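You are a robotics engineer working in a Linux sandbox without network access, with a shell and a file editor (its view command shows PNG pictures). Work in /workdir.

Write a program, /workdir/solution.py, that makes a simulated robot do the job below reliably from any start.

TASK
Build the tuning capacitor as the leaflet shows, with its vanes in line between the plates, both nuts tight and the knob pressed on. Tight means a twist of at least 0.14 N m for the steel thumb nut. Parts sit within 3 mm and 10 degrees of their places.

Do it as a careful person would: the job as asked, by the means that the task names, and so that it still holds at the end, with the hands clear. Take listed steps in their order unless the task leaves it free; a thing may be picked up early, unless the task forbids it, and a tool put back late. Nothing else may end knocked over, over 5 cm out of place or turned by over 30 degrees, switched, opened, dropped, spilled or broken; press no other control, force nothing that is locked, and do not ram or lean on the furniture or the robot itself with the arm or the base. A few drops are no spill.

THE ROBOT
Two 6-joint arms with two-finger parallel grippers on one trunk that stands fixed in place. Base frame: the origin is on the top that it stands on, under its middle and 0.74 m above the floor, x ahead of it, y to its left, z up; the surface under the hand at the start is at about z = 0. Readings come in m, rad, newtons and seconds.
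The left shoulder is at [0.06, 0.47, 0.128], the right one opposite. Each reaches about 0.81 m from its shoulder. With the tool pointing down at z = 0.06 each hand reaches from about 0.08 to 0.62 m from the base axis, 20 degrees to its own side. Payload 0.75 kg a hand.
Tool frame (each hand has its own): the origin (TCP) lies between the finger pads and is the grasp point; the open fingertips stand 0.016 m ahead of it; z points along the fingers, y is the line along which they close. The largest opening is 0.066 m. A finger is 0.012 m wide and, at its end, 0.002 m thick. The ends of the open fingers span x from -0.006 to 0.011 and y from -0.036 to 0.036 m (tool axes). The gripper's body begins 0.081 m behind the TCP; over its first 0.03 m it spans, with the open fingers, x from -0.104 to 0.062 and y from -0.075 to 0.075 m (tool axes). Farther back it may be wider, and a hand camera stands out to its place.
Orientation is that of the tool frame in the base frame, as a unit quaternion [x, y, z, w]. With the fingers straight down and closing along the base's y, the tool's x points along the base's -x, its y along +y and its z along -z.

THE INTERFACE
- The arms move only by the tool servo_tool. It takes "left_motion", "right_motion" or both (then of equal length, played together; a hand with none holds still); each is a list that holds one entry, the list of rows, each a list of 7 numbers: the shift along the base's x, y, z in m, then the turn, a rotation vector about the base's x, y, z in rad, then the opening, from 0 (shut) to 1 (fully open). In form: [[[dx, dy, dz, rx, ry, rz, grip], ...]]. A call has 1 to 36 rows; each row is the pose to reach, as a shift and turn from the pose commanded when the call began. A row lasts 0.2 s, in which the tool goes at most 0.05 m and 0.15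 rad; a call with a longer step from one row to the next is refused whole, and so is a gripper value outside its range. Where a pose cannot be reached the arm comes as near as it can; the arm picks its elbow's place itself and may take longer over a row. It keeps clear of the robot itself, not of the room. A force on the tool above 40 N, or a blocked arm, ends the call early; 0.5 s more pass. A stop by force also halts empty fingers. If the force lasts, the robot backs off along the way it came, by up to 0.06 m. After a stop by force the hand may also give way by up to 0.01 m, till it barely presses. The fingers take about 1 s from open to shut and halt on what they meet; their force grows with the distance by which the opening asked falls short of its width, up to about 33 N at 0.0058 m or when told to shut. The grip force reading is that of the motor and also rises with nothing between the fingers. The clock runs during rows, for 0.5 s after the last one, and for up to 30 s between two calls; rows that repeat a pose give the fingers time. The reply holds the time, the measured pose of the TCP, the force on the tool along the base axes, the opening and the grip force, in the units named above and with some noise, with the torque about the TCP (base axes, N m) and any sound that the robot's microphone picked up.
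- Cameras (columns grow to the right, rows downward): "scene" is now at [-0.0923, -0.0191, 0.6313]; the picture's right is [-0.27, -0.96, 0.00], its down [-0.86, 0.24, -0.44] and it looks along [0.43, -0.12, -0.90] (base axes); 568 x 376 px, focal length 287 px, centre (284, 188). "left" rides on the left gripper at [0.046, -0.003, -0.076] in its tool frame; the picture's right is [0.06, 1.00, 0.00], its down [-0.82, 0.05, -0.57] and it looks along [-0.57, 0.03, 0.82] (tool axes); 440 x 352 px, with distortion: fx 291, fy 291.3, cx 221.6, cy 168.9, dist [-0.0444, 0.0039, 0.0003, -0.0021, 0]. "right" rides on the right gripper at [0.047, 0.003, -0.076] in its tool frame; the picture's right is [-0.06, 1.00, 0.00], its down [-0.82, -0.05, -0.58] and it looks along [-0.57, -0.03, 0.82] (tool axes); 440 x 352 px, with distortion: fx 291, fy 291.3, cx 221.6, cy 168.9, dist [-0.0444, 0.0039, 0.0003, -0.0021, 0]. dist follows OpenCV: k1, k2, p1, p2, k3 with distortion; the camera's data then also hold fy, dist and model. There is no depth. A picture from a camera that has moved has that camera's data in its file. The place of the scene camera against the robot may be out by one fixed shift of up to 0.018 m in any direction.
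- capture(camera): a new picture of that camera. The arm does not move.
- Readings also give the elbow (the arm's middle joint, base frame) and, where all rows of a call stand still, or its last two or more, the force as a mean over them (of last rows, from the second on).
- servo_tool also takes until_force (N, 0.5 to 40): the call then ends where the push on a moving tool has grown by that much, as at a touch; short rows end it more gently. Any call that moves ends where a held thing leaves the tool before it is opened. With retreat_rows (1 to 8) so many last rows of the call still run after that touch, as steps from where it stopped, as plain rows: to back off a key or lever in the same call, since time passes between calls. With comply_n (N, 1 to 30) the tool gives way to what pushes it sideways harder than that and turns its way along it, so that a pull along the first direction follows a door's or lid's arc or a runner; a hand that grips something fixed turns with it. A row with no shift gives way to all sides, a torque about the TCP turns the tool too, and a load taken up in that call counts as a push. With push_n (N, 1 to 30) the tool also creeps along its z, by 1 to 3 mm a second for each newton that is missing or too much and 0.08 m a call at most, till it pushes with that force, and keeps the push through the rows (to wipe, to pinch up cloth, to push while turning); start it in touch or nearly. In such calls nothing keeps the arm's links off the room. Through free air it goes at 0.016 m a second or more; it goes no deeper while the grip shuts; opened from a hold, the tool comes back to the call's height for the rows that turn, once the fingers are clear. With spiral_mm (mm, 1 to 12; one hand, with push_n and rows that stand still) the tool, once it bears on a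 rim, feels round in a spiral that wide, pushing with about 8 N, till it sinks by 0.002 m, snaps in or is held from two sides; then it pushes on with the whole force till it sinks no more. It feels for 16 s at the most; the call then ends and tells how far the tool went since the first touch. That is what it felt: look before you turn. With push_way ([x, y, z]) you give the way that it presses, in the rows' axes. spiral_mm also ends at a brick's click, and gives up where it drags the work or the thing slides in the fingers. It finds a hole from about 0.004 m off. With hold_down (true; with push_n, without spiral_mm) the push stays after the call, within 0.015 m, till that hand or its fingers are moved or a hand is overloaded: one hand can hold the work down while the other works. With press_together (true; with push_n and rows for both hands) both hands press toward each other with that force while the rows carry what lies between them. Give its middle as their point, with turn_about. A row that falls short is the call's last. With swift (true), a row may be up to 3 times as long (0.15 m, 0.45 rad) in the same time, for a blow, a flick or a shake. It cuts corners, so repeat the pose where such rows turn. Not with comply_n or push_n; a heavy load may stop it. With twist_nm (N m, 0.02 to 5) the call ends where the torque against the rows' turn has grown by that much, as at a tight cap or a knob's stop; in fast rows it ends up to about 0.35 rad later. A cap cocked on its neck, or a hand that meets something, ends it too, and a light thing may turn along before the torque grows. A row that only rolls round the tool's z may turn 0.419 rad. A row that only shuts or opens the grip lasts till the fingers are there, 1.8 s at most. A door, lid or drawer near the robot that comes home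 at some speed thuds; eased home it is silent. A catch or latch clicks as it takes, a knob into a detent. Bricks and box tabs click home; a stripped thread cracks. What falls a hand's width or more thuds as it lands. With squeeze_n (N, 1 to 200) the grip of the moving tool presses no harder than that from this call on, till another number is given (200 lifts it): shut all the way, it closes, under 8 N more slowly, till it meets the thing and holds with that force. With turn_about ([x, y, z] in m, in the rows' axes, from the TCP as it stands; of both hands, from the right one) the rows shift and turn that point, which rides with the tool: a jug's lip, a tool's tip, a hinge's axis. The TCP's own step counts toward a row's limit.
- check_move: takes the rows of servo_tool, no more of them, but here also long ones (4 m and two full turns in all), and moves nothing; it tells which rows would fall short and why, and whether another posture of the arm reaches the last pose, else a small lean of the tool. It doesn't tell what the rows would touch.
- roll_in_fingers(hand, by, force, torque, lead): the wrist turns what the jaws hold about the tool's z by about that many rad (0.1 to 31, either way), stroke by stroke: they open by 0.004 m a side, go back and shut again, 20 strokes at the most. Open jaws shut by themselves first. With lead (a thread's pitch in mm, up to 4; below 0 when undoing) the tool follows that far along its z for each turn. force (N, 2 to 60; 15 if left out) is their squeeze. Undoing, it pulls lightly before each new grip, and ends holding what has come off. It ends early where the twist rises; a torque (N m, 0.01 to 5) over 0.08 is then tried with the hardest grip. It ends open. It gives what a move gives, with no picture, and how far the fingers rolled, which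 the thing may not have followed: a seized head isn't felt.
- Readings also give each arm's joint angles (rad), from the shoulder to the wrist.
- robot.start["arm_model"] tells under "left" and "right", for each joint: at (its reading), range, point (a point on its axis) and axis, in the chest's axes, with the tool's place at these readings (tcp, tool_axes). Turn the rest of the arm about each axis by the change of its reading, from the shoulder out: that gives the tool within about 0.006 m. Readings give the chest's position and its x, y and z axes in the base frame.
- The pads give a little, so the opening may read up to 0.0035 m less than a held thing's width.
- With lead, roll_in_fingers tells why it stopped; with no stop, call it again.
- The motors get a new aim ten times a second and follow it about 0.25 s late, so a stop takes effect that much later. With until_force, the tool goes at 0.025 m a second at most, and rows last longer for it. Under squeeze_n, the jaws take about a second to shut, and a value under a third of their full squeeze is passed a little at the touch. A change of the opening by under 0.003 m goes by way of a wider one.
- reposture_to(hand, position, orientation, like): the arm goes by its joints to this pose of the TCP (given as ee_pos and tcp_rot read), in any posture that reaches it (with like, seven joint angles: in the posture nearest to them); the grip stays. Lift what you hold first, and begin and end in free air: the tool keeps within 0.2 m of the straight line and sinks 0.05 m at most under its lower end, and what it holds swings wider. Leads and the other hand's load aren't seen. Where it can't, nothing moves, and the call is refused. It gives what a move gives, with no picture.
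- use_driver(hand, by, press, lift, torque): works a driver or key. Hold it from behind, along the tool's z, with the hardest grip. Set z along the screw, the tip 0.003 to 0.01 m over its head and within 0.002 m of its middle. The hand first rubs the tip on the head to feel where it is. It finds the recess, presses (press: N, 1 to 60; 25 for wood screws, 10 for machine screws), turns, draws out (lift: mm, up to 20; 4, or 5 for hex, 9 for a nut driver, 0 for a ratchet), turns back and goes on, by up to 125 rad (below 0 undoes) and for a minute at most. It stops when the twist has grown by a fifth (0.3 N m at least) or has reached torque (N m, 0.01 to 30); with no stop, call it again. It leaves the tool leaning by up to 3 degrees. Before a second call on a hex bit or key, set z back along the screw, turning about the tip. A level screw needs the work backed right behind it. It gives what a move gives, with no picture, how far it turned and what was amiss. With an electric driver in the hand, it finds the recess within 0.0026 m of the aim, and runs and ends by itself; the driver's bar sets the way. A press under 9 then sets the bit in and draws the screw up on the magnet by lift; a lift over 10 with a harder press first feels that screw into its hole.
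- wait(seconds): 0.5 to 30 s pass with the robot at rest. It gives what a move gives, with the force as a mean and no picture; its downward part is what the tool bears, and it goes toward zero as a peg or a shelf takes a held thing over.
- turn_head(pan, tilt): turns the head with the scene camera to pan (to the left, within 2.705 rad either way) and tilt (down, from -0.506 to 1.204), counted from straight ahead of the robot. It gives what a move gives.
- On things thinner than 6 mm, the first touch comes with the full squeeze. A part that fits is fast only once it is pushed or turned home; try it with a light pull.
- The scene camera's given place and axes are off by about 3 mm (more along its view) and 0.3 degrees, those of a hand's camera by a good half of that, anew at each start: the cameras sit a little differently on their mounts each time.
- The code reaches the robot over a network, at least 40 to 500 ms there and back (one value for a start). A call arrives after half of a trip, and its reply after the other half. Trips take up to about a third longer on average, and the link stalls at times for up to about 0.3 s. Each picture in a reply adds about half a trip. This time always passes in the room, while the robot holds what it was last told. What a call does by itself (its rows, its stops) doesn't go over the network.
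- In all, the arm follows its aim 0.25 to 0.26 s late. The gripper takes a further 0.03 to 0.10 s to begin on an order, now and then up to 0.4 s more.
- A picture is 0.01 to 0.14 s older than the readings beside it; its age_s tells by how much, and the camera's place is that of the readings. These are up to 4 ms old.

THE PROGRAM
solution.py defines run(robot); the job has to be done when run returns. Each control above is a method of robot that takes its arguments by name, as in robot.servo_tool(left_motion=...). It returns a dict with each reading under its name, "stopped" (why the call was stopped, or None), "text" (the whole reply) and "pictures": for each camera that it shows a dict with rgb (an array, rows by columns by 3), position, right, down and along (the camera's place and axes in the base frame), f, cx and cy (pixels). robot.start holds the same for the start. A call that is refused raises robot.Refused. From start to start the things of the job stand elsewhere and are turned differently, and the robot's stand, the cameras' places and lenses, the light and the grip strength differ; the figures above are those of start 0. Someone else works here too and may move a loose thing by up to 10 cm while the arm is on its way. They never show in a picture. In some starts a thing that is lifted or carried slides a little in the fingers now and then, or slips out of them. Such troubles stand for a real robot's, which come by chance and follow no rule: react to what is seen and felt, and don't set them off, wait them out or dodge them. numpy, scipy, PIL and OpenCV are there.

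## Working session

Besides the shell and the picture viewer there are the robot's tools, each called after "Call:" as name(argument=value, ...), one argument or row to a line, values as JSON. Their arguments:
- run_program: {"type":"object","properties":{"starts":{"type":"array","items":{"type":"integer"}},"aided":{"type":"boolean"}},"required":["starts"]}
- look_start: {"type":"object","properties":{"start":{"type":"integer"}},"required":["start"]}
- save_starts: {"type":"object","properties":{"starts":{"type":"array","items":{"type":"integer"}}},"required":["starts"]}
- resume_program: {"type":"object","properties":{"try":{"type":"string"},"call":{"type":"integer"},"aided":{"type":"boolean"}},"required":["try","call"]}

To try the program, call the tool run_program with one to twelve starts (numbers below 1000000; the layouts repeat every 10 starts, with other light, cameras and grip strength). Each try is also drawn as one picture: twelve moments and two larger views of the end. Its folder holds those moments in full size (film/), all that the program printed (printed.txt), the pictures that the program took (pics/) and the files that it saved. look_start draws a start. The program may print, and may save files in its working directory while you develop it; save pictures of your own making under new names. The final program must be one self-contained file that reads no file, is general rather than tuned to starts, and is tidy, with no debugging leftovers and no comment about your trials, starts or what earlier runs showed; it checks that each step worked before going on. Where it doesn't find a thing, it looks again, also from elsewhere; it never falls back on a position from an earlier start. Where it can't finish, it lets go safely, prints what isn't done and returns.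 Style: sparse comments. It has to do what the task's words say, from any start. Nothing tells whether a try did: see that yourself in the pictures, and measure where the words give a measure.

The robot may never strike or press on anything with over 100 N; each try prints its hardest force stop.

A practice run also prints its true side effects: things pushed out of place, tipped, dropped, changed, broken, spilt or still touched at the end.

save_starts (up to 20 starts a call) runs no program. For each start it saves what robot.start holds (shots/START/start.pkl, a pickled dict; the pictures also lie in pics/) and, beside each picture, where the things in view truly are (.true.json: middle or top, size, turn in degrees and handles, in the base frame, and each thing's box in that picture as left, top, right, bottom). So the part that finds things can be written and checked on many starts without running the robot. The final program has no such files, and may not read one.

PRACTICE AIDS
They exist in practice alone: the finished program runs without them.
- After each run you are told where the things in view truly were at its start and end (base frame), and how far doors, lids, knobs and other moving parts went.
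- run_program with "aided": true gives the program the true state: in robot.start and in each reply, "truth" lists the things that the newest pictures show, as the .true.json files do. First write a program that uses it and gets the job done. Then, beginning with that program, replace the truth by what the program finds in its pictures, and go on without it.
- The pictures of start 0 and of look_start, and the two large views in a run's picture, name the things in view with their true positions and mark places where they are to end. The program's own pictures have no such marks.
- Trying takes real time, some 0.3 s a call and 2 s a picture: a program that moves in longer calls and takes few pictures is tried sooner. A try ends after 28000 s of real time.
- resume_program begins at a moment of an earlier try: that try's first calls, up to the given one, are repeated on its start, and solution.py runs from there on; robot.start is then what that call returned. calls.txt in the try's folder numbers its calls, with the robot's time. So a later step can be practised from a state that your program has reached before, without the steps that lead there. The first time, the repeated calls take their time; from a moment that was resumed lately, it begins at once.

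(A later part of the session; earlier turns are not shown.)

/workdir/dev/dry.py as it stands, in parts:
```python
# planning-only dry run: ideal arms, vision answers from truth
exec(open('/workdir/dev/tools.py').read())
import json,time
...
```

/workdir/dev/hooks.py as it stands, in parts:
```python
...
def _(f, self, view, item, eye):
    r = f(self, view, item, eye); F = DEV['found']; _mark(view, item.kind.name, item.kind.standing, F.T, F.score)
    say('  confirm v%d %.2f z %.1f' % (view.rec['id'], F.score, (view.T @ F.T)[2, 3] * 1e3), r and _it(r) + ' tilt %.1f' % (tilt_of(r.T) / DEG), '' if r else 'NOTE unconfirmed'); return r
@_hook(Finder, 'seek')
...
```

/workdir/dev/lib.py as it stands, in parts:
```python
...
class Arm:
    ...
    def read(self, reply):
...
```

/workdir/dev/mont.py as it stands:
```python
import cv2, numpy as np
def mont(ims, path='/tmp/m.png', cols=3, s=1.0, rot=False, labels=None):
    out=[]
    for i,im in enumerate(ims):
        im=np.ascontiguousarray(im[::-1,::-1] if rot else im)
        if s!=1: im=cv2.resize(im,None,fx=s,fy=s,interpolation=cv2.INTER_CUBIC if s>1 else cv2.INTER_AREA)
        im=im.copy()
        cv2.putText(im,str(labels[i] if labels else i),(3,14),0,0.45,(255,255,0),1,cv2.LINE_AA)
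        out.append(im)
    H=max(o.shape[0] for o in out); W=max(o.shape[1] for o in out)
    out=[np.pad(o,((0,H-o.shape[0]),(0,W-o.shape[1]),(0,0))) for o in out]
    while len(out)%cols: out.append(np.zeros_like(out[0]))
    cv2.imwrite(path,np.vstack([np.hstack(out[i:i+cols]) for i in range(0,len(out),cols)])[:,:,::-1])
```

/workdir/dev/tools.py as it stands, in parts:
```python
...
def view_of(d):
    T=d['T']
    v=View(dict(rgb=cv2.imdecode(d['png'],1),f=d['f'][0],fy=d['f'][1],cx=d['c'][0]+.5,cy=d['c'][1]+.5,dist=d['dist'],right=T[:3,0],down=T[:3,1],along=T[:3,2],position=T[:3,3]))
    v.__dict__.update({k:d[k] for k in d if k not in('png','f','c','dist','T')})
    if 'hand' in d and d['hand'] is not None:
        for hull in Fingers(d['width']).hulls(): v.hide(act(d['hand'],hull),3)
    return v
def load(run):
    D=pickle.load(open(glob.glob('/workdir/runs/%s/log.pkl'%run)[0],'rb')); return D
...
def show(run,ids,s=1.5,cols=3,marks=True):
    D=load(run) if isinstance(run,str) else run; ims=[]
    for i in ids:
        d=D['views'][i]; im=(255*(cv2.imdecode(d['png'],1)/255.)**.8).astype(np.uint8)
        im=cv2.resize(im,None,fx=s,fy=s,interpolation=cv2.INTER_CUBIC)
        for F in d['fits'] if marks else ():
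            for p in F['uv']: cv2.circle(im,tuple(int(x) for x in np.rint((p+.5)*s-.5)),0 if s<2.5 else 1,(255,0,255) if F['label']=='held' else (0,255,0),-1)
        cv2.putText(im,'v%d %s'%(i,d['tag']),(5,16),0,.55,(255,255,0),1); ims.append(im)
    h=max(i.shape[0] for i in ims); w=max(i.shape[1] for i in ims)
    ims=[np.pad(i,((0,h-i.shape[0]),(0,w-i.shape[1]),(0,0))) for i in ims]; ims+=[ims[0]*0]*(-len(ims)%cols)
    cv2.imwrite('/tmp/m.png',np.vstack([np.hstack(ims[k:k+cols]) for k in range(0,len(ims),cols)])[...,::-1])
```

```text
truly, at the start (base frame, m): square shaft middle [0.329, -0.192, 0.068], turned -90.0 degrees; fixed plate middle [0.099, 0.144, 0.02], turned -90.0 degrees; brass sleeve middle [0.232, -0.201, 0.016], turned 24.0 degrees; brass sleeve middle [0.041, -0.137, 0.007], turned -159.0 degrees; fixed plate middle [0.179, 0.144, 0.02], turned -90.0 degrees; brass sleeve middle [0.371, -0.263, 0.016], turned 44.0 degrees; brass sleeve middle [0.303, -0.234, 0.016], turned -127.0 degrees; fixed plate middle [0.259, 0.144, 0.02], turned -90.0 degrees; brass sleeve middle [0.04, -0.242, 0.007], turned -166.0 degrees; brass sleeve middle [-0.028, -0.111, 0.007], turned -7.0 degrees; fixed plate middle [0.339, 0.144, 0.02], turned -90.0 degrees; brass sleeve middle [0.044, -0.18, 0.007], turned 82.0 degrees; brass sleeve middle [0.367, -0.313, 0.016], turned -113.0 degrees; copper vane middle [0.109, -0.302, 0.017], turned -90.0 degrees; copper vane middle [0.197, -0.302, 0.017], turned -90.0 degrees; copper vane middle [0.285, -0.302, 0.017], turned -90.0 degrees
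truly, at the end (base frame, m): square shaft middle [0.174, -0.066, 0.074], turned 180.0 degrees; fixed plate middle [0.207, -0.066, 0.04], turned -90.0 degrees; fixed plate middle [0.208, -0.066, 0.056], turned -90.0 degrees; fixed plate middle [0.208, -0.066, 0.072], turned -90.0 degrees; brass sleeve middle [0.201, -0.01, 0.08], turned 10.0 degrees; fixed plate middle [0.208, -0.067, 0.088], turned -90.0 degrees; brass sleeve middle [0.2, -0.122, 0.048], turned 71.0 degrees; copper vane middle [0.191, -0.066, 0.054], turned -90.0 degrees; copper vane middle [0.192, -0.066, 0.07], turned -90.0 degrees; copper vane middle [0.192, -0.066, 0.086], turned -90.0 degrees; white end plate middle [0.191, -0.066, 0.106], turned -90.0 degrees; steel thumb nut middle [0.201, -0.01, 0.116], turned 167.0 degrees; steel thumb nut middle [0.201, -0.122, 0.116], turned -112.0 degrees; tuning knob middle [0.174, -0.066, 0.127], turned -90.0 degrees; orange t-shirt middle [0.278, 0.398, 0.051], its own corners (two of the hem, then the upper outer ends) [[0.279, 0.484, 0.001], [0.25, 0.446, 0.002], [0.187, 0.32, 0.001], [0.208, 0.464, 0.001]], the middle of its top edge [0.241, 0.344, 0.077], 11% lying open; green t-shirt middle [0.328, -0.518, 0.042], its own corners (two of the hem, then the upper outer ends) [[0.292, -0.397, 0.002], [0.195, -0.551, 0.011], [0.265, -0.576, 0.011], [0.342, -0.465, 0.001]], the middle of its top edge [0.277, -0.623, 0.008], 12% lying open
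 held v279 0.90 w35.0 at [ 1.61 -0.09 20.88] by [-0.01 -0.01  0.02  0.56 -0.49  0.01] in foot [-16.83  -0.74 117.18]
[1053 1865s]    move z 138.5 miss [ 0.36  0.35 -0.13 -1.88 -0.64 -0.46] F [0.6 0.1 4.9]
[1054 1865s]   held v280 0.89 w35.0 at [ 1.6  -0.07 20.89] by [-0.02  0.02  0.01 -0.9  -0.56 -0.01] in foot [-16.33  -0.12 108.95]
[1055 1868s]    bear 8 z 137.2 F [0.5 0.6 5.7]
[1056 1870s] !! servo_tool None ['heard: snap']
[1056 1870s]    bear 11 z 136.0 F [-1.1 -3.9  9.9]
[1057 1871s]    bear 10 z 136.0 F [-1.  -6.6  8. ]
[1058 1873s]    bear 0 z 136.2 F [ 1.2  4.2 -0.8]
[1059 1875s]    jaws 43.7 force 0.0
[1063 1880s]   cal v281 True 0.71 n125 cost 0.4 top moved [-0.53 -0.18 -0.04] 
[1063 1880s]   INSPECT v281 0.80 n80 [ 0.59 -0.02 -0.01 -4.19  3.85 -0.  ]
[1063 1880s] STEP 20 line
[1063 1880s] CHECKPOINT 1063
[1066 1883s]   cal v282 True 0.73 n131 cost 0.1 top moved [-0.02  0.01 -0.04] 
[1066 1883s]   NOTE VANES v282 0.96 n64 -0.1
BUILT
real 5054.988909959793 cpu 184.217066817
---------------------------------------------------------------------------------------------------------------------------------------------------------------------------------------------------------------------------------------------------------------------------------------------------------------------------------------------------------------------------------------------------------------------------------------------------------------------------------------------------------------------------------------------------------------------------------------------------------------------------------------------------------------------------------------------------------------------------------------------------------------------------------------------------------------------------------------------------------------------------------------------------------------------------------------------------------------------------------------------------------------------------------------------------------------------------------------------------------------------------------------------------------------------------------------------------------------------------------------------------------------------------------------------------------------------------------------------------------------------------------------------------------------------------------------------------------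---------------------------------------------------------------------------------------------------

start 83: the program ran to its end; ended at 1496 s after 1025 calls; force stops 0; side effects: none; picture: runs/022_start83/film.png
truly, at the start (base frame, m): square shaft middle [0.329, -0.192, 0.068], turned -90.0 degrees; fixed plate middle [0.099, 0.144, 0.02], turned -90.0 degrees; brass sleeve middle [0.171, 0.042, 0.016], turned -89.0 degrees; brass sleeve middle [0.237, -0.384, 0.007], turned -133.0 degrees; fixed plate middle [0.179, 0.144, 0.02], turned -90.0 degrees; brass sleeve middle [-0.031, 0.1, 0.007], turned -94.0 degrees; brass sleeve middle [0.372, -0.155, 0.016], turned 138.0 degrees; fixed plate middle [0.259, 0.144, 0.02], turned -90.0 degrees; brass sleeve middle [0.325, -0.221, 0.016], turned -3.0 degrees; brass sleeve middle [0.108, -0.211, 0.016], turned -135.0 degrees; fixed plate middle [0.339, 0.144, 0.02], turned -90.0 degrees; brass sleeve middle [0.016, -0.182, 0.007], turned -66.0 degrees; brass sleeve middle [0.378, -0.249, 0.016], turned 103.0 degrees; copper vane middle [0.109, -0.302, 0.017], turned -90.0 degrees; copper vane middle [0.197, -0.302, 0.017], turned -90.0 degrees; copper vane middle [0.285, -0.302, 0.017], turned -90.0 degrees
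truly, at the end (base frame, m): square shaft middle [0.174, -0.065, 0.074], turned -180.0 degrees; fixed plate middle [0.208, -0.066, 0.04], turned -90.0 degrees; fixed plate middle [0.208, -0.066, 0.056], turned -90.0 degrees; brass sleeve middle [0.202, -0.009, 0.096], turned -67.0 degrees; fixed plate middle [0.208, -0.065, 0.072], turned -90.0 degrees; fixed plate middle [0.208, -0.066, 0.088], turned -90.0 degrees; brass sleeve middle [0.201, -0.122, 0.048], turned -68.0 degrees; copper vane middle [0.192, -0.066, 0.054], turned -90.0 degrees; copper vane middle [0.192, -0.065, 0.07], turned -90.0 degrees; copper vane middle [0.192, -0.065, 0.086], turned -90.0 degrees; white end plate middle [0.192, -0.066, 0.106], turned -90.0 degrees; steel thumb nut middle [0.201, -0.01, 0.116], turned -35.0 degrees; steel thumb nut middle [0.201, -0.122, 0.116], turned -103.0 degrees; tuning knob middle [0.175, -0.065, 0.127], turned -69.0 degrees; orange t-shirt middle [0.278, 0.398, 0.051], its own corners (two of the hem, then the upper outer ends) [[0.279, 0.484, 0.001], [0.25, 0.446, 0.002], [0.187, 0.32, 0.001], [0.208, 0.464, 0.001]], the middle of its top edge [0.241, 0.344, 0.077], 11% lying open; green t-shirt middle [0.328, -0.518, 0.042], its own corners (two of the hem, then the upper outer ends) [[0.292, -0.397, 0.002], [0.195, -0.551, 0.011], [0.265, -0.576, 0.011], [0.342, -0.465, 0.001]], the middle of its top edge [0.277, -0.623, 0.008], 12% lying open
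0.04 -0.01 -0.13  0.64 -1.17  0.  ] in foot [-16.81  -0.28 119.38]
[1010 1476s]    move z 140.3 miss [ 0.37 -0.05  1.39  5.05 -2.13 -3.  ] F [0.7 2.  5.6]
[1011 1476s]   held v269 0.81 w33.6 at [ 3.16 -0.08 20.76] by [ 0.04 -0.01 -0.11  0.54 -0.88  0.  ] in foot [-16.73   0.06 110.3 ]
[1012 1478s]    bear 8 z 137.1 F [0.3 0.6 4.6]
[1013 1479s]    bear 11 z 136.8 F [ 0.7  0.  11.6]
[1014 1481s] !! servo_tool None ['heard: snap']
[1014 1481s]    bear 14 z 135.3 F [-1.1 -4.3 12.5]
[1015 1482s]    bear 10 z 135.1 F [-1.1 -5.5  7.2]
[1016 1484s]    bear 0 z 135.1 F [ 1.4  4.5 -1. ]
[1017 1485s]    jaws 44.5 force 0.0
[1021 1489s]   cal v270 True 0.87 n125 cost 0.2 top moved [-0.23 -0.31 -0.02] 
[1021 1489s]   INSPECT v270 0.89 n80 [ 0.59 -0.15  0.43  0.49  7.35 -0.  ]
[1021 1489s] STEP 20 line
[1021 1489s] CHECKPOINT 1021
[1024 1491s]   cal v271 True 0.85 n129 cost 0.6 top moved [ 0.05  0.12 -0.02] 
[1024 1491s]   NOTE VANES v271 0.97 n64 0.6
BUILT
real 4292.022284030914 cpu 147.208443551
---------------------------------------------------------------------------------------------------------------------------------------------------------------------------------------------------------------------------------------------------------------------------------------------------------------------------------------------------------------------------------------------------------------------------------------------------------------------------------------------------------------------------------------------------------------------------------------------------------------------------------------------------------------------------------------------------------------------------------------------------------------------------------------------------------------------------------------------------------------------------------------------------------------------------------------------------------------------------------------------------------------------------------------------------------------------------------------------------------------------------------------------------------------------------------------------------------------------------------------------------------------------------------------------------------------------------------------------------------------------------------------------------------------------------------------------------------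---------------------------------------------------------------------------------------------------

start 84: the program ran to its end; ended at 2396 s after 1199 calls; force stops 0; side effects: none; picture: runs/022_start84/film.png
truly, at the start (base frame, m): square shaft middle [0.329, -0.192, 0.068], turned -90.0 degrees; fixed plate middle [0.099, 0.144, 0.02], turned -90.0 degrees; brass sleeve middle [0.187, -0.439, 0.007], turned -146.0 degrees; brass sleeve middle [0.049, -0.219, 0.007], turned -91.0 degrees; fixed plate middle [0.179, 0.144, 0.02], turned -90.0 degrees; brass sleeve middle [0.341, -0.255, 0.016], turned -33.0 degrees; brass sleeve middle [0.357, -0.341, 0.016], turned 109.0 degrees; fixed plate middle [0.259, 0.144, 0.02], turned -90.0 degrees; brass sleeve middle [0.396, -0.307, 0.007], turned 150.0 degrees; brass sleeve middle [0.028, -0.304, 0.007], turned 96.0 degrees; fixed plate middle [0.339, 0.144, 0.02], turned -90.0 degrees; brass sleeve middle [-0.02, -0.124, 0.007], turned -61.0 degrees; brass sleeve middle [0.04, -0.247, 0.007], turned 174.0 degrees; copper vane middle [0.109, -0.302, 0.017], turned -90.0 degrees; copper vane middle [0.197, -0.302, 0.017], turned -90.0 degrees; copper vane middle [0.285, -0.302, 0.017], turned -90.0 degrees
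truly, at the end (base frame, m): square shaft middle [0.174, -0.065, 0.074], turned 180.0 degrees; fixed plate middle [0.209, -0.066, 0.04], turned -90.0 degrees; brass sleeve middle [0.201, -0.121, 0.064], turned 156.0 degrees; brass sleeve middle [0.201, -0.121, 0.096], turned 112.0 degrees; fixed plate middle [0.208, -0.066, 0.056], turned -90.0 degrees; brass sleeve middle [0.202, -0.121, 0.048], turned -24.0 degrees; fixed plate middle [0.208, -0.065, 0.072], turned -90.0 degrees; brass sleeve middle [0.202, -0.009, 0.096], turned 22.0 degrees; fixed plate middle [0.208, -0.065, 0.088], turned -91.0 degrees; copper vane middle [0.192, -0.065, 0.054], turned -90.0 degrees; copper vane middle [0.192, -0.065, 0.07], turned -90.0 degrees; copper vane middle [0.193, -0.066, 0.086], turned -90.0 degrees; white end plate middle [0.192, -0.065, 0.106], turned -91.0 degrees; steel thumb nut middle [0.202, -0.009, 0.116], turned -149.0 degrees; steel thumb nut middle [0.202, -0.121, 0.116], turned -176.0 degrees; tuning knob middle [0.175, -0.065, 0.127], turned -63.0 degrees
 [-0.03 -0.02 -0.    1.08 -1.61  0.02] in foot [-16.47   0.95 118.54]
[1184 2370s]    move z 140.8 miss [ 0.24  0.79  2.18  5.06 -2.98 -1.17] F [1.1 0.4 5.4]
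[1185 2370s]   held v313 0.90 w33.7 at [ 2.09 -0.08 20.64] by [-0.03 -0.01 -0.    0.65 -1.45  0.01] in foot [-16.24   0.99 111.33]
[1186 2372s]    bear 8 z 137.9 F [0.1 2.1 4.8]
[1187 2374s]    bear 11 z 136.8 F [-0.6 -6.   8.7]
[1188 2376s] !! servo_tool None ['heard: snap']
[1188 2376s]    bear 14 z 135.5 F [ 1.1  2.3 17.3]
[1189 2378s]    bear 10 z 135.3 F [ 0.2 -2.1  9.9]
[1190 2380s]    bear 0 z 135.3 F [2.8 8.1 3.2]
[1191 2381s]    jaws 44.2 force 0.1
[1195 2386s]   cal v314 True 0.75 n127 cost 0.1 top moved [-0.12 -0.22  0.  ] 
[1195 2386s]   INSPECT v314 0.81 n80 [ 0.44 -0.41  0.37  1.79  4.07 -0.  ]
[1195 2386s] STEP 20 line
[1195 2386s] CHECKPOINT 1195
[1198 2389s]   cal v315 True 0.78 n130 cost 0.5 top moved [-0.01  0.13  0.  ] 
[1198 2389s]   NOTE VANES v315 0.98 n64 -0.2
BUILT
real 5489.207223892212 cpu 365.28203382
------------------------------------------------------------------------------------------------------------------------------------------------------------------------------------------------------------------------------------------------------------------------------------------------------------------------------------------------------------------------------------------------------------------------------------------------------------------------------------------------------------------------------------------------------------------------------------------------------------------------------------------------------------------------------------------------------------------------------------------------------------------------------------------------------------------------------------------------------------------------------------------------------------------------------------------------------------------------------------------------------------------------------------------------------------------------------------------------------------------------------------------------------------------------------------------------------------------------------------------------------------------------------------------------------------------------------------------------------------------------------------------------------------------------------------------------------------------------------------------------------------------------------------------------------------
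```

```bash
cd /workdir; python3 dev/events.py 022 74 | cut -c1-150 | head -70
```

```text
== 74
  0 shaft   [40 95s] approach v16 right [ 356.09 -345.38 9. ] None
  2 vane    [152 269s] !! servo_tool stopped in row 9 (right hand): the held thing left the tool; the commanded pose is now the measured one []
  2 vane    the vane slipped out of the fingers
  2 vane    [156 275s] NOTE seek vane [ 88.12 -288.93]
  4 sleeve  [255 418s] refine v79 0.00 n71 [ 350.94 -341.73 8.28] b
  4 sleeve  [255 418s] NOTE grasp failed
  7 sleeve  [397 618s] approach v122 right [ 46.04 -216.49 0. ] ('lying sleeve', (0.66), ([ 44.81, -215.35, -0.25]), -88)
  7 sleeve  [401 624s] refine v123 0.25 n72 [ 44.81 -215.35 -0.25] 
  7 sleeve  [401 624s] NOTE grasp failed
  7 sleeve  [412 667s] approach v126 right [ 46.04 -216.49 0. ] ('lying sleeve', (0.75), ([ 43.59, -215.67, -0.84]), 0)
  7 sleeve  [423 680s] RELAY right lying sleeve lean 0
  7 sleeve  [440 735s] approach v132 right [ 94.2 -271.22 9. ] ('lying sleeve', (0.64), ([ 92.72, -270.65, 8.39]), -15)
  10 vane   [614 981s] !! servo_tool stopped in row 8 (right hand): the held thing left the tool; the commanded pose is now the measured one []
  10 vane   the vane slipped out of the fingers
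  10 vane   [618 987s] NOTE seek vane [ 262.29 -301.36]
  14 sleeve [812 1256s] held v235 0.40 w12.7 by [-0. -0. -0. -1. 3. -0.]
  17 nut    [1051 1643s] NOTE tighten 0.22666666666666668 friction 0.050 twist 0.340
  18 nut    [1077 1673s] !! servo_tool stopped in row 8 (right hand): the held thing left the tool; the commanded pose is now the measured one []
  18 nut    the nut slipped out of the fingers
  18 nut    [1081 1680s] NOTE seek nut [ 89.01 -37.77]
  18 nut    [1094 1699s] approach v294 right [ 60.52 -106.49 -0.11] ('lying nut', (0.55), ([ 68.88, -80.22, -1.24]), 178)
  18 nut    [1101 1706s] confirm v296 0.29 z -1.7 None NOTE unconfirmed
  18 nut    [1104 1711s] approach v297 right [ 61.15 -20.57 0.13] None
  ', DEV['step'], seat.kind.name); checkpoint(self); return f(self, seat)  foot = self.foot; v = f(self); say('scene v%d' % v.rec['id'], '' if foot is
  ', DEV['step'], seat.kind.name); checkpoint(self); return f(self, seat) <run_path>.Trouble: the right arm cannot reach [0.2 0.07 0.17]
  ', DEV['step'], seat.kind.name); checkpoint(self); return f(self, seat) Traceback (most recent call last):
  ', DEV['step'], seat.kind.name); checkpoint(self); return f(self, seat) <run_path>.Trouble: the right arm cannot reach [0.2 0.07 0.17]
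```

```bash
cd /workdir; awk '/STEP 18/,0' runs/022_start74/printed.txt | grep -vE "roll |bear |jaws |settle|^  *(File|~|\^|self\.|return|path|h\.|arrived|raise)" | sed -E 's/np.float[0-9]*|array//g; s/  */ /g' | cut -c1-190 | tail -75
```

```text
[1410 2295s] move z 255.4 miss [-1.37 2.4 5.41 -1.08 1.45 -7.6 ] F [ 2. -2.3 -6.3]
[1411 2295s] scene v364 
[1411 2295s] survey v364 knob(90,-117,8,1.00) lying nut(68,-80,-1,0.55) lying nut(82,-87,9,0.55) lying nut(65,-35,8,0.89) lying nut(65,-11,8,0.81) lying nut(48,-17,0,0.67)
[1411 2295s] NOTE seek nut [ 14.22 135.77]
[1414 2302s] sighted v365 lying nut(-41,26,0,0.73) lying nut(61,25,8,0.59) lying nut(67,219,0,0.58) lying nut(61,187,9,0.57) lying nut(-5,46,0,0.53) lying nut(60,97,9,0.51)
[1416 2308s] check right hand would fall short: row 29, 30 (row 29: the arm would meet the robot's body; short by 0.012 m and 0.0
[1420 2315s] sighted v366 lying nut(52,-8,8,0.56)
[1423 2319s] confirm v367 0.40 z 8.2 None NOTE unconfirmed
[1423 2319s] sighted v367
[1426 2324s] sighted v368 lying nut(52,-9,8,0.53)
[1426 2324s] approach v368 left [61.72 25.75 8.98] None
[1428 2332s] scene v369 
[1428 2332s] survey v369 knob(90,-117,8,1.00) lying nut(68,-80,-1,0.55) lying nut(82,-87,9,0.55) lying nut(65,-35,8,0.89) lying nut(65,-11,8,0.81) lying nut(48,-17,0,0.67) lying nut(-41,26,0
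[1432 2340s] sighted v370 lying nut(88,174,8,0.83) lying nut(63,217,8,0.58)
[1435 2343s] confirm v371 0.83 z 10.0 lying nut(88,173,8,0.83) tilt 0.1 
[1435 2343s] approach v371 left [ 61.48 187.28 9.01] ('lying nut', (0.83), ([ 88.33, 173.91, 8.95]), 88)
[1436 2343s] grasp left lying nut(88,173,8,0.83) yaw -92 lean -22
[1439 2349s] refine v372 0.39 n29 [ 88.33 173.91 8.95] by [0. 0. 0. 0. 0. 0.]
[1439 2349s] NOTE grasp failed
[1443 2356s] scene v373 
[1443 2356s] survey v373 knob(90,-117,8,1.00) lying nut(68,-80,-1,0.55) lying nut(82,-87,9,0.55) lying nut(65,-35,8,0.89) lying nut(65,-11,8,0.81) lying nut(48,-17,0,0.67) lying nut(-41,26,0
[1447 2363s] sighted v374 lying nut(50,204,0,0.78) lying nut(64,219,8,0.57)
[1450 2365s] confirm v375 0.55 z 3.5 lying nut(64,216,0,0.54) tilt 0.0 
[1450 2365s] approach v375 left [ 67.9 219.79 -0.08] ('lying nut', (0.54), ([ 64.06, 216.41, 0.05]), 172)
[1451 2365s] grasp left lying nut(64,216,0,0.54) yaw -8 lean -22
[1454 2371s] refine v376 0.57 n29 [ 65.41 216.05 -0.49] by [-1.39 0.17 -0.54 -0. 0.07 10.32]
[1456 2373s] refine v377 0.32 n30 [ 65.41 216.05 -0.49] by [0. 0. 0. 0. 0. 0.]
[1456 2373s] NOTE grasp failed
[1460 2380s] scene v378 
[1460 2380s] survey v378 knob(90,-117,8,1.00) lying nut(68,-80,-1,0.55) lying nut(82,-87,9,0.55) lying nut(65,-35,8,0.89) lying nut(65,-11,8,0.81) lying nut(48,-17,0,0.67) lying nut(-41,26,0
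[1464 2388s] sighted v379 lying nut(88,109,8,0.64)
[1467 2390s] confirm v380 0.64 z 11.0 lying nut(87,108,9,0.61) tilt 0.0 
[1467 2390s] approach v380 left [60.97 97.08 9.01] ('lying nut', (0.61), ([ 87.77, 108.98, 9.07]), 89)
[1468 2390s] grasp left lying nut(87,108,9,0.61) yaw -91 lean -22
[1471 2396s] refine v381 0.53 n30 [ 87.89 108.27 8.96] by [-0.71 -0.14 -0.11 0. -0.6 2.13]
[1473 2398s] refine v382 0.66 n30 [ 87.71 109.45 6.65] by [ 1.17 0.2 -2.32 -0.06 0.34 9.08]
[1480 2408s] NOTE grasp failed
[1484 2415s] scene v383 
[1484 2415s] survey v383 knob(90,-117,8,1.00) lying nut(68,-80,-1,0.55) lying nut(82,-87,9,0.55) lying nut(65,-35,8,0.89) lying nut(65,-11,8,0.81) lying nut(48,-17,0,0.67) lying nut(-41,26,0
[1484 2415s] NOTE seek nut [14.22 3.77]
[1487 2423s] sighted v384 lying nut(63,-90,8,0.65) lying nut(-44,15,0,0.63) lying nut(62,-66,9,0.61) lying nut(63,-12,8,0.61) lying nut(60,11,9,0.58) lying nut(60,68,9,0.54) lying nut(-26,41
[1492 2435s] sighted v385
[1494 2440s] move z 162.4 miss [ 0.17 0.65 -6.12 -9.95 3.86 -6.47] F [-0.4 20. 1.8]
[1495 2440s] sighted v386 lying nut(64,95,9,0.78)
[1498 2445s] confirm v387 0.34 z -8.0 None NOTE unconfirmed
[1498 2445s] sighted v387
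[1498 2445s] approach v387 right [60.31 68.14 9.05] None
[1500 2450s] scene v388 
[1500 2450s] survey v388 knob(90,-117,8,1.00) lying nut(82,-87,9,0.55) lying nut(65,-35,8,0.89) lying nut(48,-17,0,0.67) lying nut(-5,46,0,0.53) lying nut(63,-90,8,0.65) lying nut(-44,15,0,0
[1500 2450s] NOTE seek nut [134.22 135.77]
[1503 2457s] sighted v389 lying nut(245,221,9,0.70) lying nut(48,63,9,0.60) lying nut(46,45,0,0.57) lying nut(225,220,8,0.54) lying nut(242,109,9,0.50)
[1508 2469s] sighted v390 lying nut(244,103,8,0.51)
[1511 2473s] confirm v391 0.27 z 9.3 None NOTE unconfirmed
[1511 2473s] sighted v391
[1514 2476s] sighted v392
[1514 2476s] approach v392 right [242.9 109.49 9.13] None
the right arm cannot reach [0.2 0.07 0.17]
Traceback (most recent call last):
<run_path>.Trouble: the right arm cannot reach [0.2 0.07 0.17]
Traceback (most recent call last):
<run_path>.Trouble: the right arm cannot reach [0.2 0.07 0.17]
real 6236.1556940078735 cpu 463.858210877
----------------------------------------------------------------------------------------------------------------------------------------------------------------------------------------------
```

```bash
cd /workdir; awk '/STEP 18/,0' runs/022_start74/printed.txt | grep -vE "roll |bear |jaws |settle|move z|^  *(File|~|\^|self\.|return|path|h\.|arrived|raise)" | sed -E 's/np.float[0-9]*|array//g; s/  */ /g' | cut -c1-170 | head -130
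```

```text
[1057 1650s] STEP 18 nut
[1057 1650s] CHECKPOINT 1057
[1061 1655s] sighted v285 nut(88,-39,8,0.89) nut(69,-47,8,0.63) lying nut(72,-25,9,0.59)
[1064 1658s] confirm v286 1.00 z 7.7 nut(88,-38,8,1.00) tilt 0.0 
[1064 1658s] approach v286 right [ 88.56 -39.46 8.85] ('nut', (1.0), ([ 88.33, -38.57, 8.75]), 0)
[1065 1658s] grasp right nut(88,-38,8,1.00) yaw 120 lean 0
[1068 1661s] refine v287 1.00 n63 [ 88.13 -38.89 8.81] by [-0.2 -0.32 0.07 -0.28 0.39 0. ]
[1070 1663s] refine v288 0.94 n63 [ 88.3 -38.7 8.38] by [ 0.17 0.19 -0.43 0.08 0.22 0. ]
[1076 1671s] held v289 0.91 w19.3 at [-0.05 -0.03 20.17] by [ 0.27 -0.03 -0. -0.12 -0.73 0. ] in foot [-97.94 23.28 -0.4 ]
[1077 1673s] !! servo_tool stopped in row 8 (right hand): the held thing left the tool; the commanded pose is now the measured one []
the nut slipped out of the fingers
[1081 1680s] scene v290 
[1081 1680s] survey v290 knob(90,-117,8,1.00) nut(116,-21,9,0.95)
[1081 1680s] NOTE seek nut [ 89.01 -37.77]
[1084 1686s] sighted v291 lying nut(61,-20,0,0.90) lying nut(60,-106,0,0.85) lying nut(116,-25,8,0.79) lying nut(50,71,0,0.72)
[1088 1693s] sighted v292
[1091 1695s] sighted v293 lying nut(70,-81,9,0.55)
[1094 1699s] confirm v294 0.55 z -1.2 lying nut(68,-80,-1,0.55) tilt 0.1 
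[1094 1699s] approach v294 right [ 60.52 -106.49 -0.11] ('lying nut', (0.55), ([ 68.88, -80.22, -1.24]), 178)
[1098 1702s] sighted v295 lying nut(57,-13,0,0.85)
[1101 1706s] confirm v296 0.29 z -1.7 None NOTE unconfirmed
[1101 1706s] sighted v296
[1104 1711s] sighted v297 lying nut(57,-15,0,0.67) lying nut(73,-46,9,0.61)
[1104 1711s] approach v297 right [ 61.15 -20.57 0.13] None
[1106 1717s] scene v298 
[1106 1717s] survey v298 knob(90,-117,8,1.00) nut(116,-21,9,0.95) lying nut(50,71,0,0.72) lying nut(68,-80,-1,0.55)
[1110 1724s] sighted v299 lying nut(117,-18,9,0.75)
[1113 1727s] confirm v300 0.31 z 8.4 None NOTE unconfirmed
[1113 1727s] sighted v300 nut(116,-21,7,0.84)
[1116 1730s] confirm v301 0.75 z 5.0 nut(115,-22,8,0.68) tilt 0.0 
[1116 1730s] approach v301 right [116.89 -21.81 9.04] ('nut', (0.68), ([115.58, -22.75, 8.44]), 0)
[1117 1730s] grasp right nut(115,-22,8,0.68) yaw 15 lean 20
[1120 1734s] refine v302 1.00 n6 [115.33 -22.51 8.27] by [-0.25 0.23 -0.17 0.02 -0.01 0. ]
[1122 1736s] refine v303 0.71 n63 [115.6 -22.11 6.3 ] by [ 0.27 0.41 -1.97 -0.02 -1.72 -0. ]
[1134 1751s] held v304 0.46 w19.2 at [ 0.6 0.58 22.62] by [-0.77 0.58 0.21 0.92 2.67 -0.33] in foot [-69.9 41.15 -2.39]
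[1135 1753s] RELAY right nut lean 20
[1142 1770s] relayed to [94.22 42.77 9. ]
[1144 1775s] scene v305 
[1144 1775s] survey v305 knob(90,-117,8,1.00) nut(91,43,8,0.98) lying nut(50,71,0,0.72) lying nut(68,-80,-1,0.55)
[1148 1785s] sighted v306 nut(92,44,7,0.86) lying nut(63,70,9,0.55)
[1151 1788s] confirm v307 0.71 z 4.9 nut(92,43,8,0.68) tilt 0.0 
[1151 1788s] approach v307 right [91.96 43.89 8.81] ('nut', (0.68), ([92.34, 43.18, 8.08]), 0)
[1152 1788s] grasp right nut(92,43,8,0.68) yaw 30 lean 0
[1155 1794s] refine v308 0.70 n63 [93.2 44.28 5.33] by [ 0.86 1.1 -2.75 0.53 -0.04 0. ]
[1157 1795s] refine v309 0.66 n63 [92.92 44.31 5.17] by [-0.28 0.03 -0.15 0.34 -0.99 0. ]
[1162 1801s] held v310 0.46 w21.0 at [-0.04 -0.05 21.47] by [ 0.42 -0.05 0.01 0.46 -1.19 -0. ] in foot [-94. 106.84 -3.55]
[1166 1808s] held v311 0.68 w21.0 at [-0.39 -0.13 22.63] by [-0.35 -0.07 1.16 -1.55 63.75 0.3 ] in foot [-33.44 -37.4 139.44]
[1166 1808s] cal v311 True 0.93 n130 cost 0.1 top moved [-0.03 0.3 -0. ] 
[1168 1811s] held v312 0.61 w21.0 at [-0.37 -0.09 22.63] by [ 0.02 0.03 -0. 0.61 -0.48 -0.04] in foot [ 10.64 -55.2 127.36]
[1168 1811s] cal v312 False 0.91 n20 cost 0.0 top moved [ 0.28 -0.19 0.01] 
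[1168 1811s] hover right end 105.0 yaw 0 q [ 1.24 0.06 1.72 -0.07 1.29 1.28]
[1174 1818s] held v313 0.62 w21.0 at [-0.37 -0.14 22.63] by [ 0. -0.04 0. 0.26 -0.02 -0.02] in foot [ 10.65 -55.25 109.33]
[1176 1820s] held v314 0.65 w21.0 at [-0.39 -0.19 22.63] by [-0.02 -0.05 -0. 0.2 -0.21 -0.01] in foot [ 10.59 -56.06 105.74]
[1179 1824s] cal v315 False 0.84 n28 cost 0.1 top moved [ 0.54 0.24 -0.03] 
[1179 1824s] INSPECT v315 0.46 n47 [ -0. 0.46 -2. -11.32 0.41 0. ]
[1190 1852s] cal v316 False 0.99 n23 cost 0.0 top moved [ 0.16 -0.07 0.01] 
[1190 1852s] INSPECT v316 0.43 n44 [ 0.1 -0.14 -2.61 5.37 -3.9 -0. ]
[1198 1875s] cal v317 False 0.94 n23 cost 0.1 top moved [ 0.02 -0.23 0.04] 
[1198 1875s] INSPECT v317 0.43 n47 [ 0.17 -0.04 -1.5 1.44 4.68 0. ]
[1206 1899s] cal v318 False 0.99 n23 cost 0.1 top moved [-0.34 -0.17 0.03] 
[1206 1899s] INSPECT v318 0.37 n57 [ 0.08 0.07 1.58 -6.99 -5.74 -0. ]
[1214 1923s] cal v319 False 0.97 n23 cost 0.1 top moved [-0.03 -0.25 0.01] 
[1214 1923s] INSPECT v319 0.52 n47 [-0.14 -0.12 -2.42 0.56 -6.53 -0. ]
[1225 1950s] cal v320 False 0.99 n23 cost 0.0 top moved [-0.33 -0.37 0.02] 
[1225 1950s] INSPECT v320 0.41 n63 [ 0.16 0.07 2.02 -5.1 -6.02 -0. ]
[1236 1978s] cal v321 False 0.97 n23 cost 0.0 top moved [-0.11 -0.42 -0. ] 
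[1236 1978s] INSPECT v321 0.34 n63 [ 0.33 -0.06 1.59 0.48 -0.66 0. ]
[1244 2003s] cal v322 False 0.89 n23 cost 0.0 top moved [-0.38 -0.42 0.01] 
[1244 2003s] INSPECT v322 0.44 n44 [ 0.26 -0.34 -2.28 17.47 -7.41 0.01]
[1253 2030s] cal v323 False 0.91 n23 cost 0.0 top moved [-0.28 -0.34 0.02] 
[1253 2030s] INSPECT v323 0.43 n47 [ 0.16 -0.26 -1.56 3.35 -1.14 0. ]
[1263 2056s] cal v324 False 0.98 n22 cost 0.0 top moved [-0.13 -0.23 0.01] 
[1263 2056s] INSPECT v324 0.31 n54 None
the nut is not to be seen on its post
[1268 2062s] cal v325 True 0.96 n66 cost 1.2 top moved [ 0.29 -0.45 -0.14] 
[1268 2062s] INSPECT v325 0.47 n50 None
[1271 2065s] cal v326 True 0.88 n32 cost 3.3 top moved [-0.27 0.08 0.07] 
[1271 2065s] INSPECT v326 0.61 n47 [ 0.03 0.11 -2.34 -1.53 12.32 0.01]
[1271 2065s] NOTE regrip [ 0.08 0.08 -2.34 1.73 12.44 -523.59]
[1277 2076s] held v327 0.80 w20.3 at [ 0.82 0.05 22.67] by [ 0.33 0.05 2.1 -1.1 31.82 -0.11] in foot [ 11. -56.04 94.66]
[1280 2079s] cal v328 False 0.98 n23 cost 0.1 top moved [-0.2 -0.21 0.03] 
[1280 2079s] INSPECT v328 0.29 n46 None
the nut is not to be seen on its post
[1285 2085s] cal v329 True 0.96 n67 cost 0.5 top moved [ 0.07 0.05 -0.09] 
[1285 2085s] INSPECT v329 0.43 n63 None
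[1288 2087s] cal v330 True 0.83 n32 cost 0.2 top moved [-0.02 0.02 0.02] 
[1288 2087s] INSPECT v330 0.54 n47 [-0.03 0.24 -2.71 4.15 0.29 0. ]
[1288 2087s] NOTE regrip [ 0.09 0.22 -2.71 4.13 -0.81 -523.6 ]
[1296 2101s] held v331 0.52 w20.4 at [ 1.45 0.5 19.91] by [ 0.84 0.5 0.11 1.61 1.21 -0.01] in foot [ 10.45 -56.05 96.34]
[1299 2104s] cal v332 False 0.97 n24 cost 0.0 top moved [0.04 0.08 0.01] 
[1299 2104s] INSPECT v332 0.38 n47 [ 0.19 0.05 -1.97 -4.24 8.09 -0. ]
[1310 2132s] cal v333 False 0.99 n22 cost 0.1 top moved [-0.5 -0.32 0.03] 
[1310 2132s] INSPECT v333 0.31 n54 None
the nut is not to be seen on its post
[1315 2138s] cal v334 True 0.97 n65 cost 0.5 top moved [-0.05 -0.06 -0.09] 
[1315 2138s] INSPECT v334 0.39 n63 None
[1318 2140s] cal v335 True 0.83 n31 cost 0.5 top moved [-0.11 -0. 0.03] 
[1318 2140s] INSPECT v335 0.50 n47 None
[1321 2144s] cal v336 True 1.00 n88 cost 0.6 top moved [-0.09 -0.03 -0.01] 
[1321 2144s] INSPECT v336 0.42 n63 None
[1324 2148s] cal v337 True 1.00 n57 cost 0.2 top moved [-0.01 0.05 -0.03] 
[1324 2148s] INSPECT v337 0.44 n63 None
[1327 2150s] cal v338 True 0.85 n51 cost 1.4 top moved [-0.05 0.08 0.11] 
[1327 2150s] INSPECT v338 0.49 n33 None
[1331 2162s] cal v339 True 0.81 n72 cost 6.2 top moved [ 0.35 0.03 -0.01] 
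[1331 2162s] INSPECT v339 0.46 n50 None
[1333 2168s] scene v340 
[1333 2168s] survey v340 knob(90,-117,8,1.00) lying nut(50,71,0,0.72) lying nut(68,-80,-1,0.55)
[1333 2168s] NOTE seek nut [ 194.03 -116.57]
[1336 2173s] sighted v341 lying nut(307,-106,9,0.63) lying nut(82,-87,9,0.55)
[1340 2177s] sighted v342
[1343 2180s] sighted v343 lying nut(327,-102,9,0.51)
[1346 2183s] confirm v344 0.36 z 1.1 None NOTE unconfirmed
[1346 2183s] sighted v344
[1346 2183s] approach v344 right [ 307.03 -106.86 9.27] None
[1348 2188s] scene v345 
[1348 2188s] survey v345 knob(90,-117,8,1.00) lying nut(50,71,0,0.72) lying nut(68,-80,-1,0.55) lying nut(82,-87,9,0.55)
[1352 2196s] sighted v346 lying nut(85,102,9,0.52)
[1355 2201s] confirm v347 0.26 z 14.6 None NOTE unconfirmed
[1355 2201s] sighted v347 lying nut(63,107,9,0.77) lying nut(48,43,9,0.62) lying nut(49,81,9,0.53)
[1358 2206s] confirm v348 0.27 z 5.8 None NOTE unconfirmed
[1358 2206s] sighted v348
[1358 2206s] approach v348 right [50.23 71.13 -0.23] None
[1360 2212s] scene v349 
[1360 2212s] survey v349 knob(90,-117,8,1.00) lying nut(68,-80,-1,0.55) lying nut(82,-87,9,0.55)
[1361 2212s] scene v350 
[1361 2212s] survey v350 knob(90,-117,8,1.00) lying nut(68,-80,-1,0.55) lying nut(82,-87,9,0.55)
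[1361 2212s] NOTE seek nut [50.25 71.13]
[1364 2221s] sighted v351 lying nut(65,-35,8,0.89) lying nut(65,-11,8,0.81) lying nut(63,90,8,0.78) lying nut(63,123,8,0.78) lying nut(50,157,0,0.67) lying nut(48,-17,0,0
[1368 2228s] sighted v352 lying nut(85,108,8,0.65)
```

```bash
cd /workdir; cat > /tmp/n1.py <<'E'
exec(open('/workdir/dev/tools.py').read())
D=load('022_start74'); ims=[]
for i in (286,288,289,280,301,303,307,309,310,314,315,319,325,326,336,339):
    d=D['views'][i]; v=view_of(d)
    F=[f for f in d['fits'] if f['label'] in('nut','held')]
    if not F: print(i,'none'); continue
    c=F[-1]['uv'].mean(0); H=48 if np.ptp(F[-1]['uv'][:,0])<70 else 72
    im=cv2.getRectSubPix(v.rgb,(2*H,2*H),tuple(map(float,c))); im=cv2.resize((255*(im/255.)**.8).astype(np.uint8),(400,400),interpolation=cv2.INTER_CUBIC)
    cv2.putText(im,'v%d %.2f'%(i,F[-1]['score']),(5,16),0,.6,(255,255,0),1); ims.append(im)
ims+=[ims[0]*0]*(-len(ims)%4)
cv2.imwrite('/tmp/m.png',np.vstack([np.hstack(ims[k:k+4]) for k in range(0,len(ims),4)])[...,::-1])
E
python3 /tmp/n1.py; grep -E "tighten|roll " runs/022_start74/printed.txt | awk -F'[][ ]' '$2>1176' | sed 's/  */ /g' | cut -c1-110 | head -50
```

```text
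[1178 1824s] roll -3.79 -> q6 -2.489 aim -2.500 M [-0.27 0.08 -0.06] F [-3.4 -8.2 -0.3] w 30.8 [ 195.4 -120.4 
[1186 1846s] roll 5.04 -> q6 2.487 aim 2.498 M [0.31 0.02 0.06] F [-0.5 0.4 8.4] w 19.1 [ 195.58 -117.37 127.8
[1189 1852s] roll -4.99 -> q6 -2.496 aim -2.502 M [-0.19 0.01 0. ] F [0.9 6.7 1.2] w 31.5 [ 194.91 -116.81 128
[1194 1869s] roll 5.00 -> q6 2.491 aim 2.500 M [-0.18 0.17 0.05] F [ 1.9 3.5 13.4] w 19.5 [ 195.61 -118.06 125
[1197 1875s] roll -4.99 -> q6 -2.491 aim -2.500 M [-0.29 0.05 -0.05] F [1.8 5.8 1.3] w 31.6 [ 195.65 -117.39 1
[1202 1893s] roll 4.99 -> q6 2.487 aim 2.498 M [0.01 0.08 0.05] F [-1.4 0.6 8.2] w 19.6 [ 195.52 -117.79 126.9
[1205 1899s] roll -4.99 -> q6 -2.489 aim -2.502 M [-0.39 0.11 -0.02] F [1.9 7.6 2.7] w 31.4 [ 194.99 -116.54 1
[1210 1917s] roll 4.99 -> q6 2.487 aim 2.498 M [0.31 0.05 0.07] F [ 0.2 -1.9 8.2] w 19.4 [ 196.47 -119.41 128.
[1213 1923s] roll -4.99 -> q6 -2.492 aim -2.502 M [-0.13 -0.05 0. ] F [1.6 4.8 0.4] w 31.4 [ 195.92 -118.89 12
[1221 1944s] roll 4.99 -> q6 2.491 aim 2.499 M [0.16 0.08 0.06] F [-2.3 -3.1 7.9] w 19.3 [ 195.77 -118.13 126.
[1224 1950s] roll -4.99 -> q6 -2.489 aim -2.501 M [-0.34 0.23 -0.04] F [3.2 7.7 3.8] w 31.5 [ 195.25 -116.98 1
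[1232 1972s] roll 4.99 -> q6 2.487 aim 2.498 M [-0.23 0.04 0.07] F [-0.2 3. 12.4] w 19.3 [ 195.91 -118.04 130.
[1235 1978s] roll -4.99 -> q6 -2.487 aim -2.500 M [-0.12 0.12 -0.09] F [2.5 6. 1. ] w 31.4 [ 196.2 -117.5 130.
[1240 1997s] roll 4.99 -> q6 2.487 aim 2.500 M [-0.46 0.22 0.06] F [ 1.1 4.8 13.6] w 19.0 [ 195.68 -117.89 130
[1243 2003s] roll -4.98 -> q6 -2.498 aim -2.498 M [-0.2 0.02 0.02] F [0.1 4.1 1.8] w 31.0 [ 195.74 -116.17 132
[1249 2023s] roll 4.99 -> q6 2.489 aim 2.500 M [-0.4 0.26 0.03] F [ 2.6 4.6 14. ] w 19.2 [ 195.68 -118.12 125.
[1252 2030s] roll -4.98 -> q6 -2.489 aim -2.495 M [-0.32 0.08 0.03] F [2.6 8.9 1.3] w 31.1 [ 195.84 -117.9 125
[1259 2050s] roll 4.99 -> q6 2.491 aim 2.498 M [0.03 0.04 0.05] F [ 0.5 2.9 10. ] w 19.3 [ 195.52 -117.63 127.
[1262 2056s] roll -4.98 -> q6 -2.478 aim -2.494 M [-0.2 0.1 -0.07] F [2.9 5.7 1.3] w 31.4 [ 194.37 -116.56 127
[1279 2079s] roll -2.42 -> q6 -2.501 aim -2.503 M [-0.06 0.05 -0.03] F [ -3.8 -10.6 -1.8] w 31.5 [ 197.29 -121
[1298 2104s] roll -2.43 -> q6 -2.501 aim -2.501 M [ 0.21 0. -0.07] F [-2.5 -5.6 -2.7] w 31.3 [ 197.04 -116.83 
[1306 2126s] roll 5.00 -> q6 2.494 aim 2.502 M [0.06 0.07 0.04] F [0.8 4. 8.9] w 19.3 [ 195.65 -118.19 125.7 ]
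[1309 2132s] roll -5.00 -> q6 -2.494 aim -2.502 M [ 0.01 -0.05 0. ] F [-0.3 2.6 0.9] w 31.6 [ 194.09 -117.21 1
```

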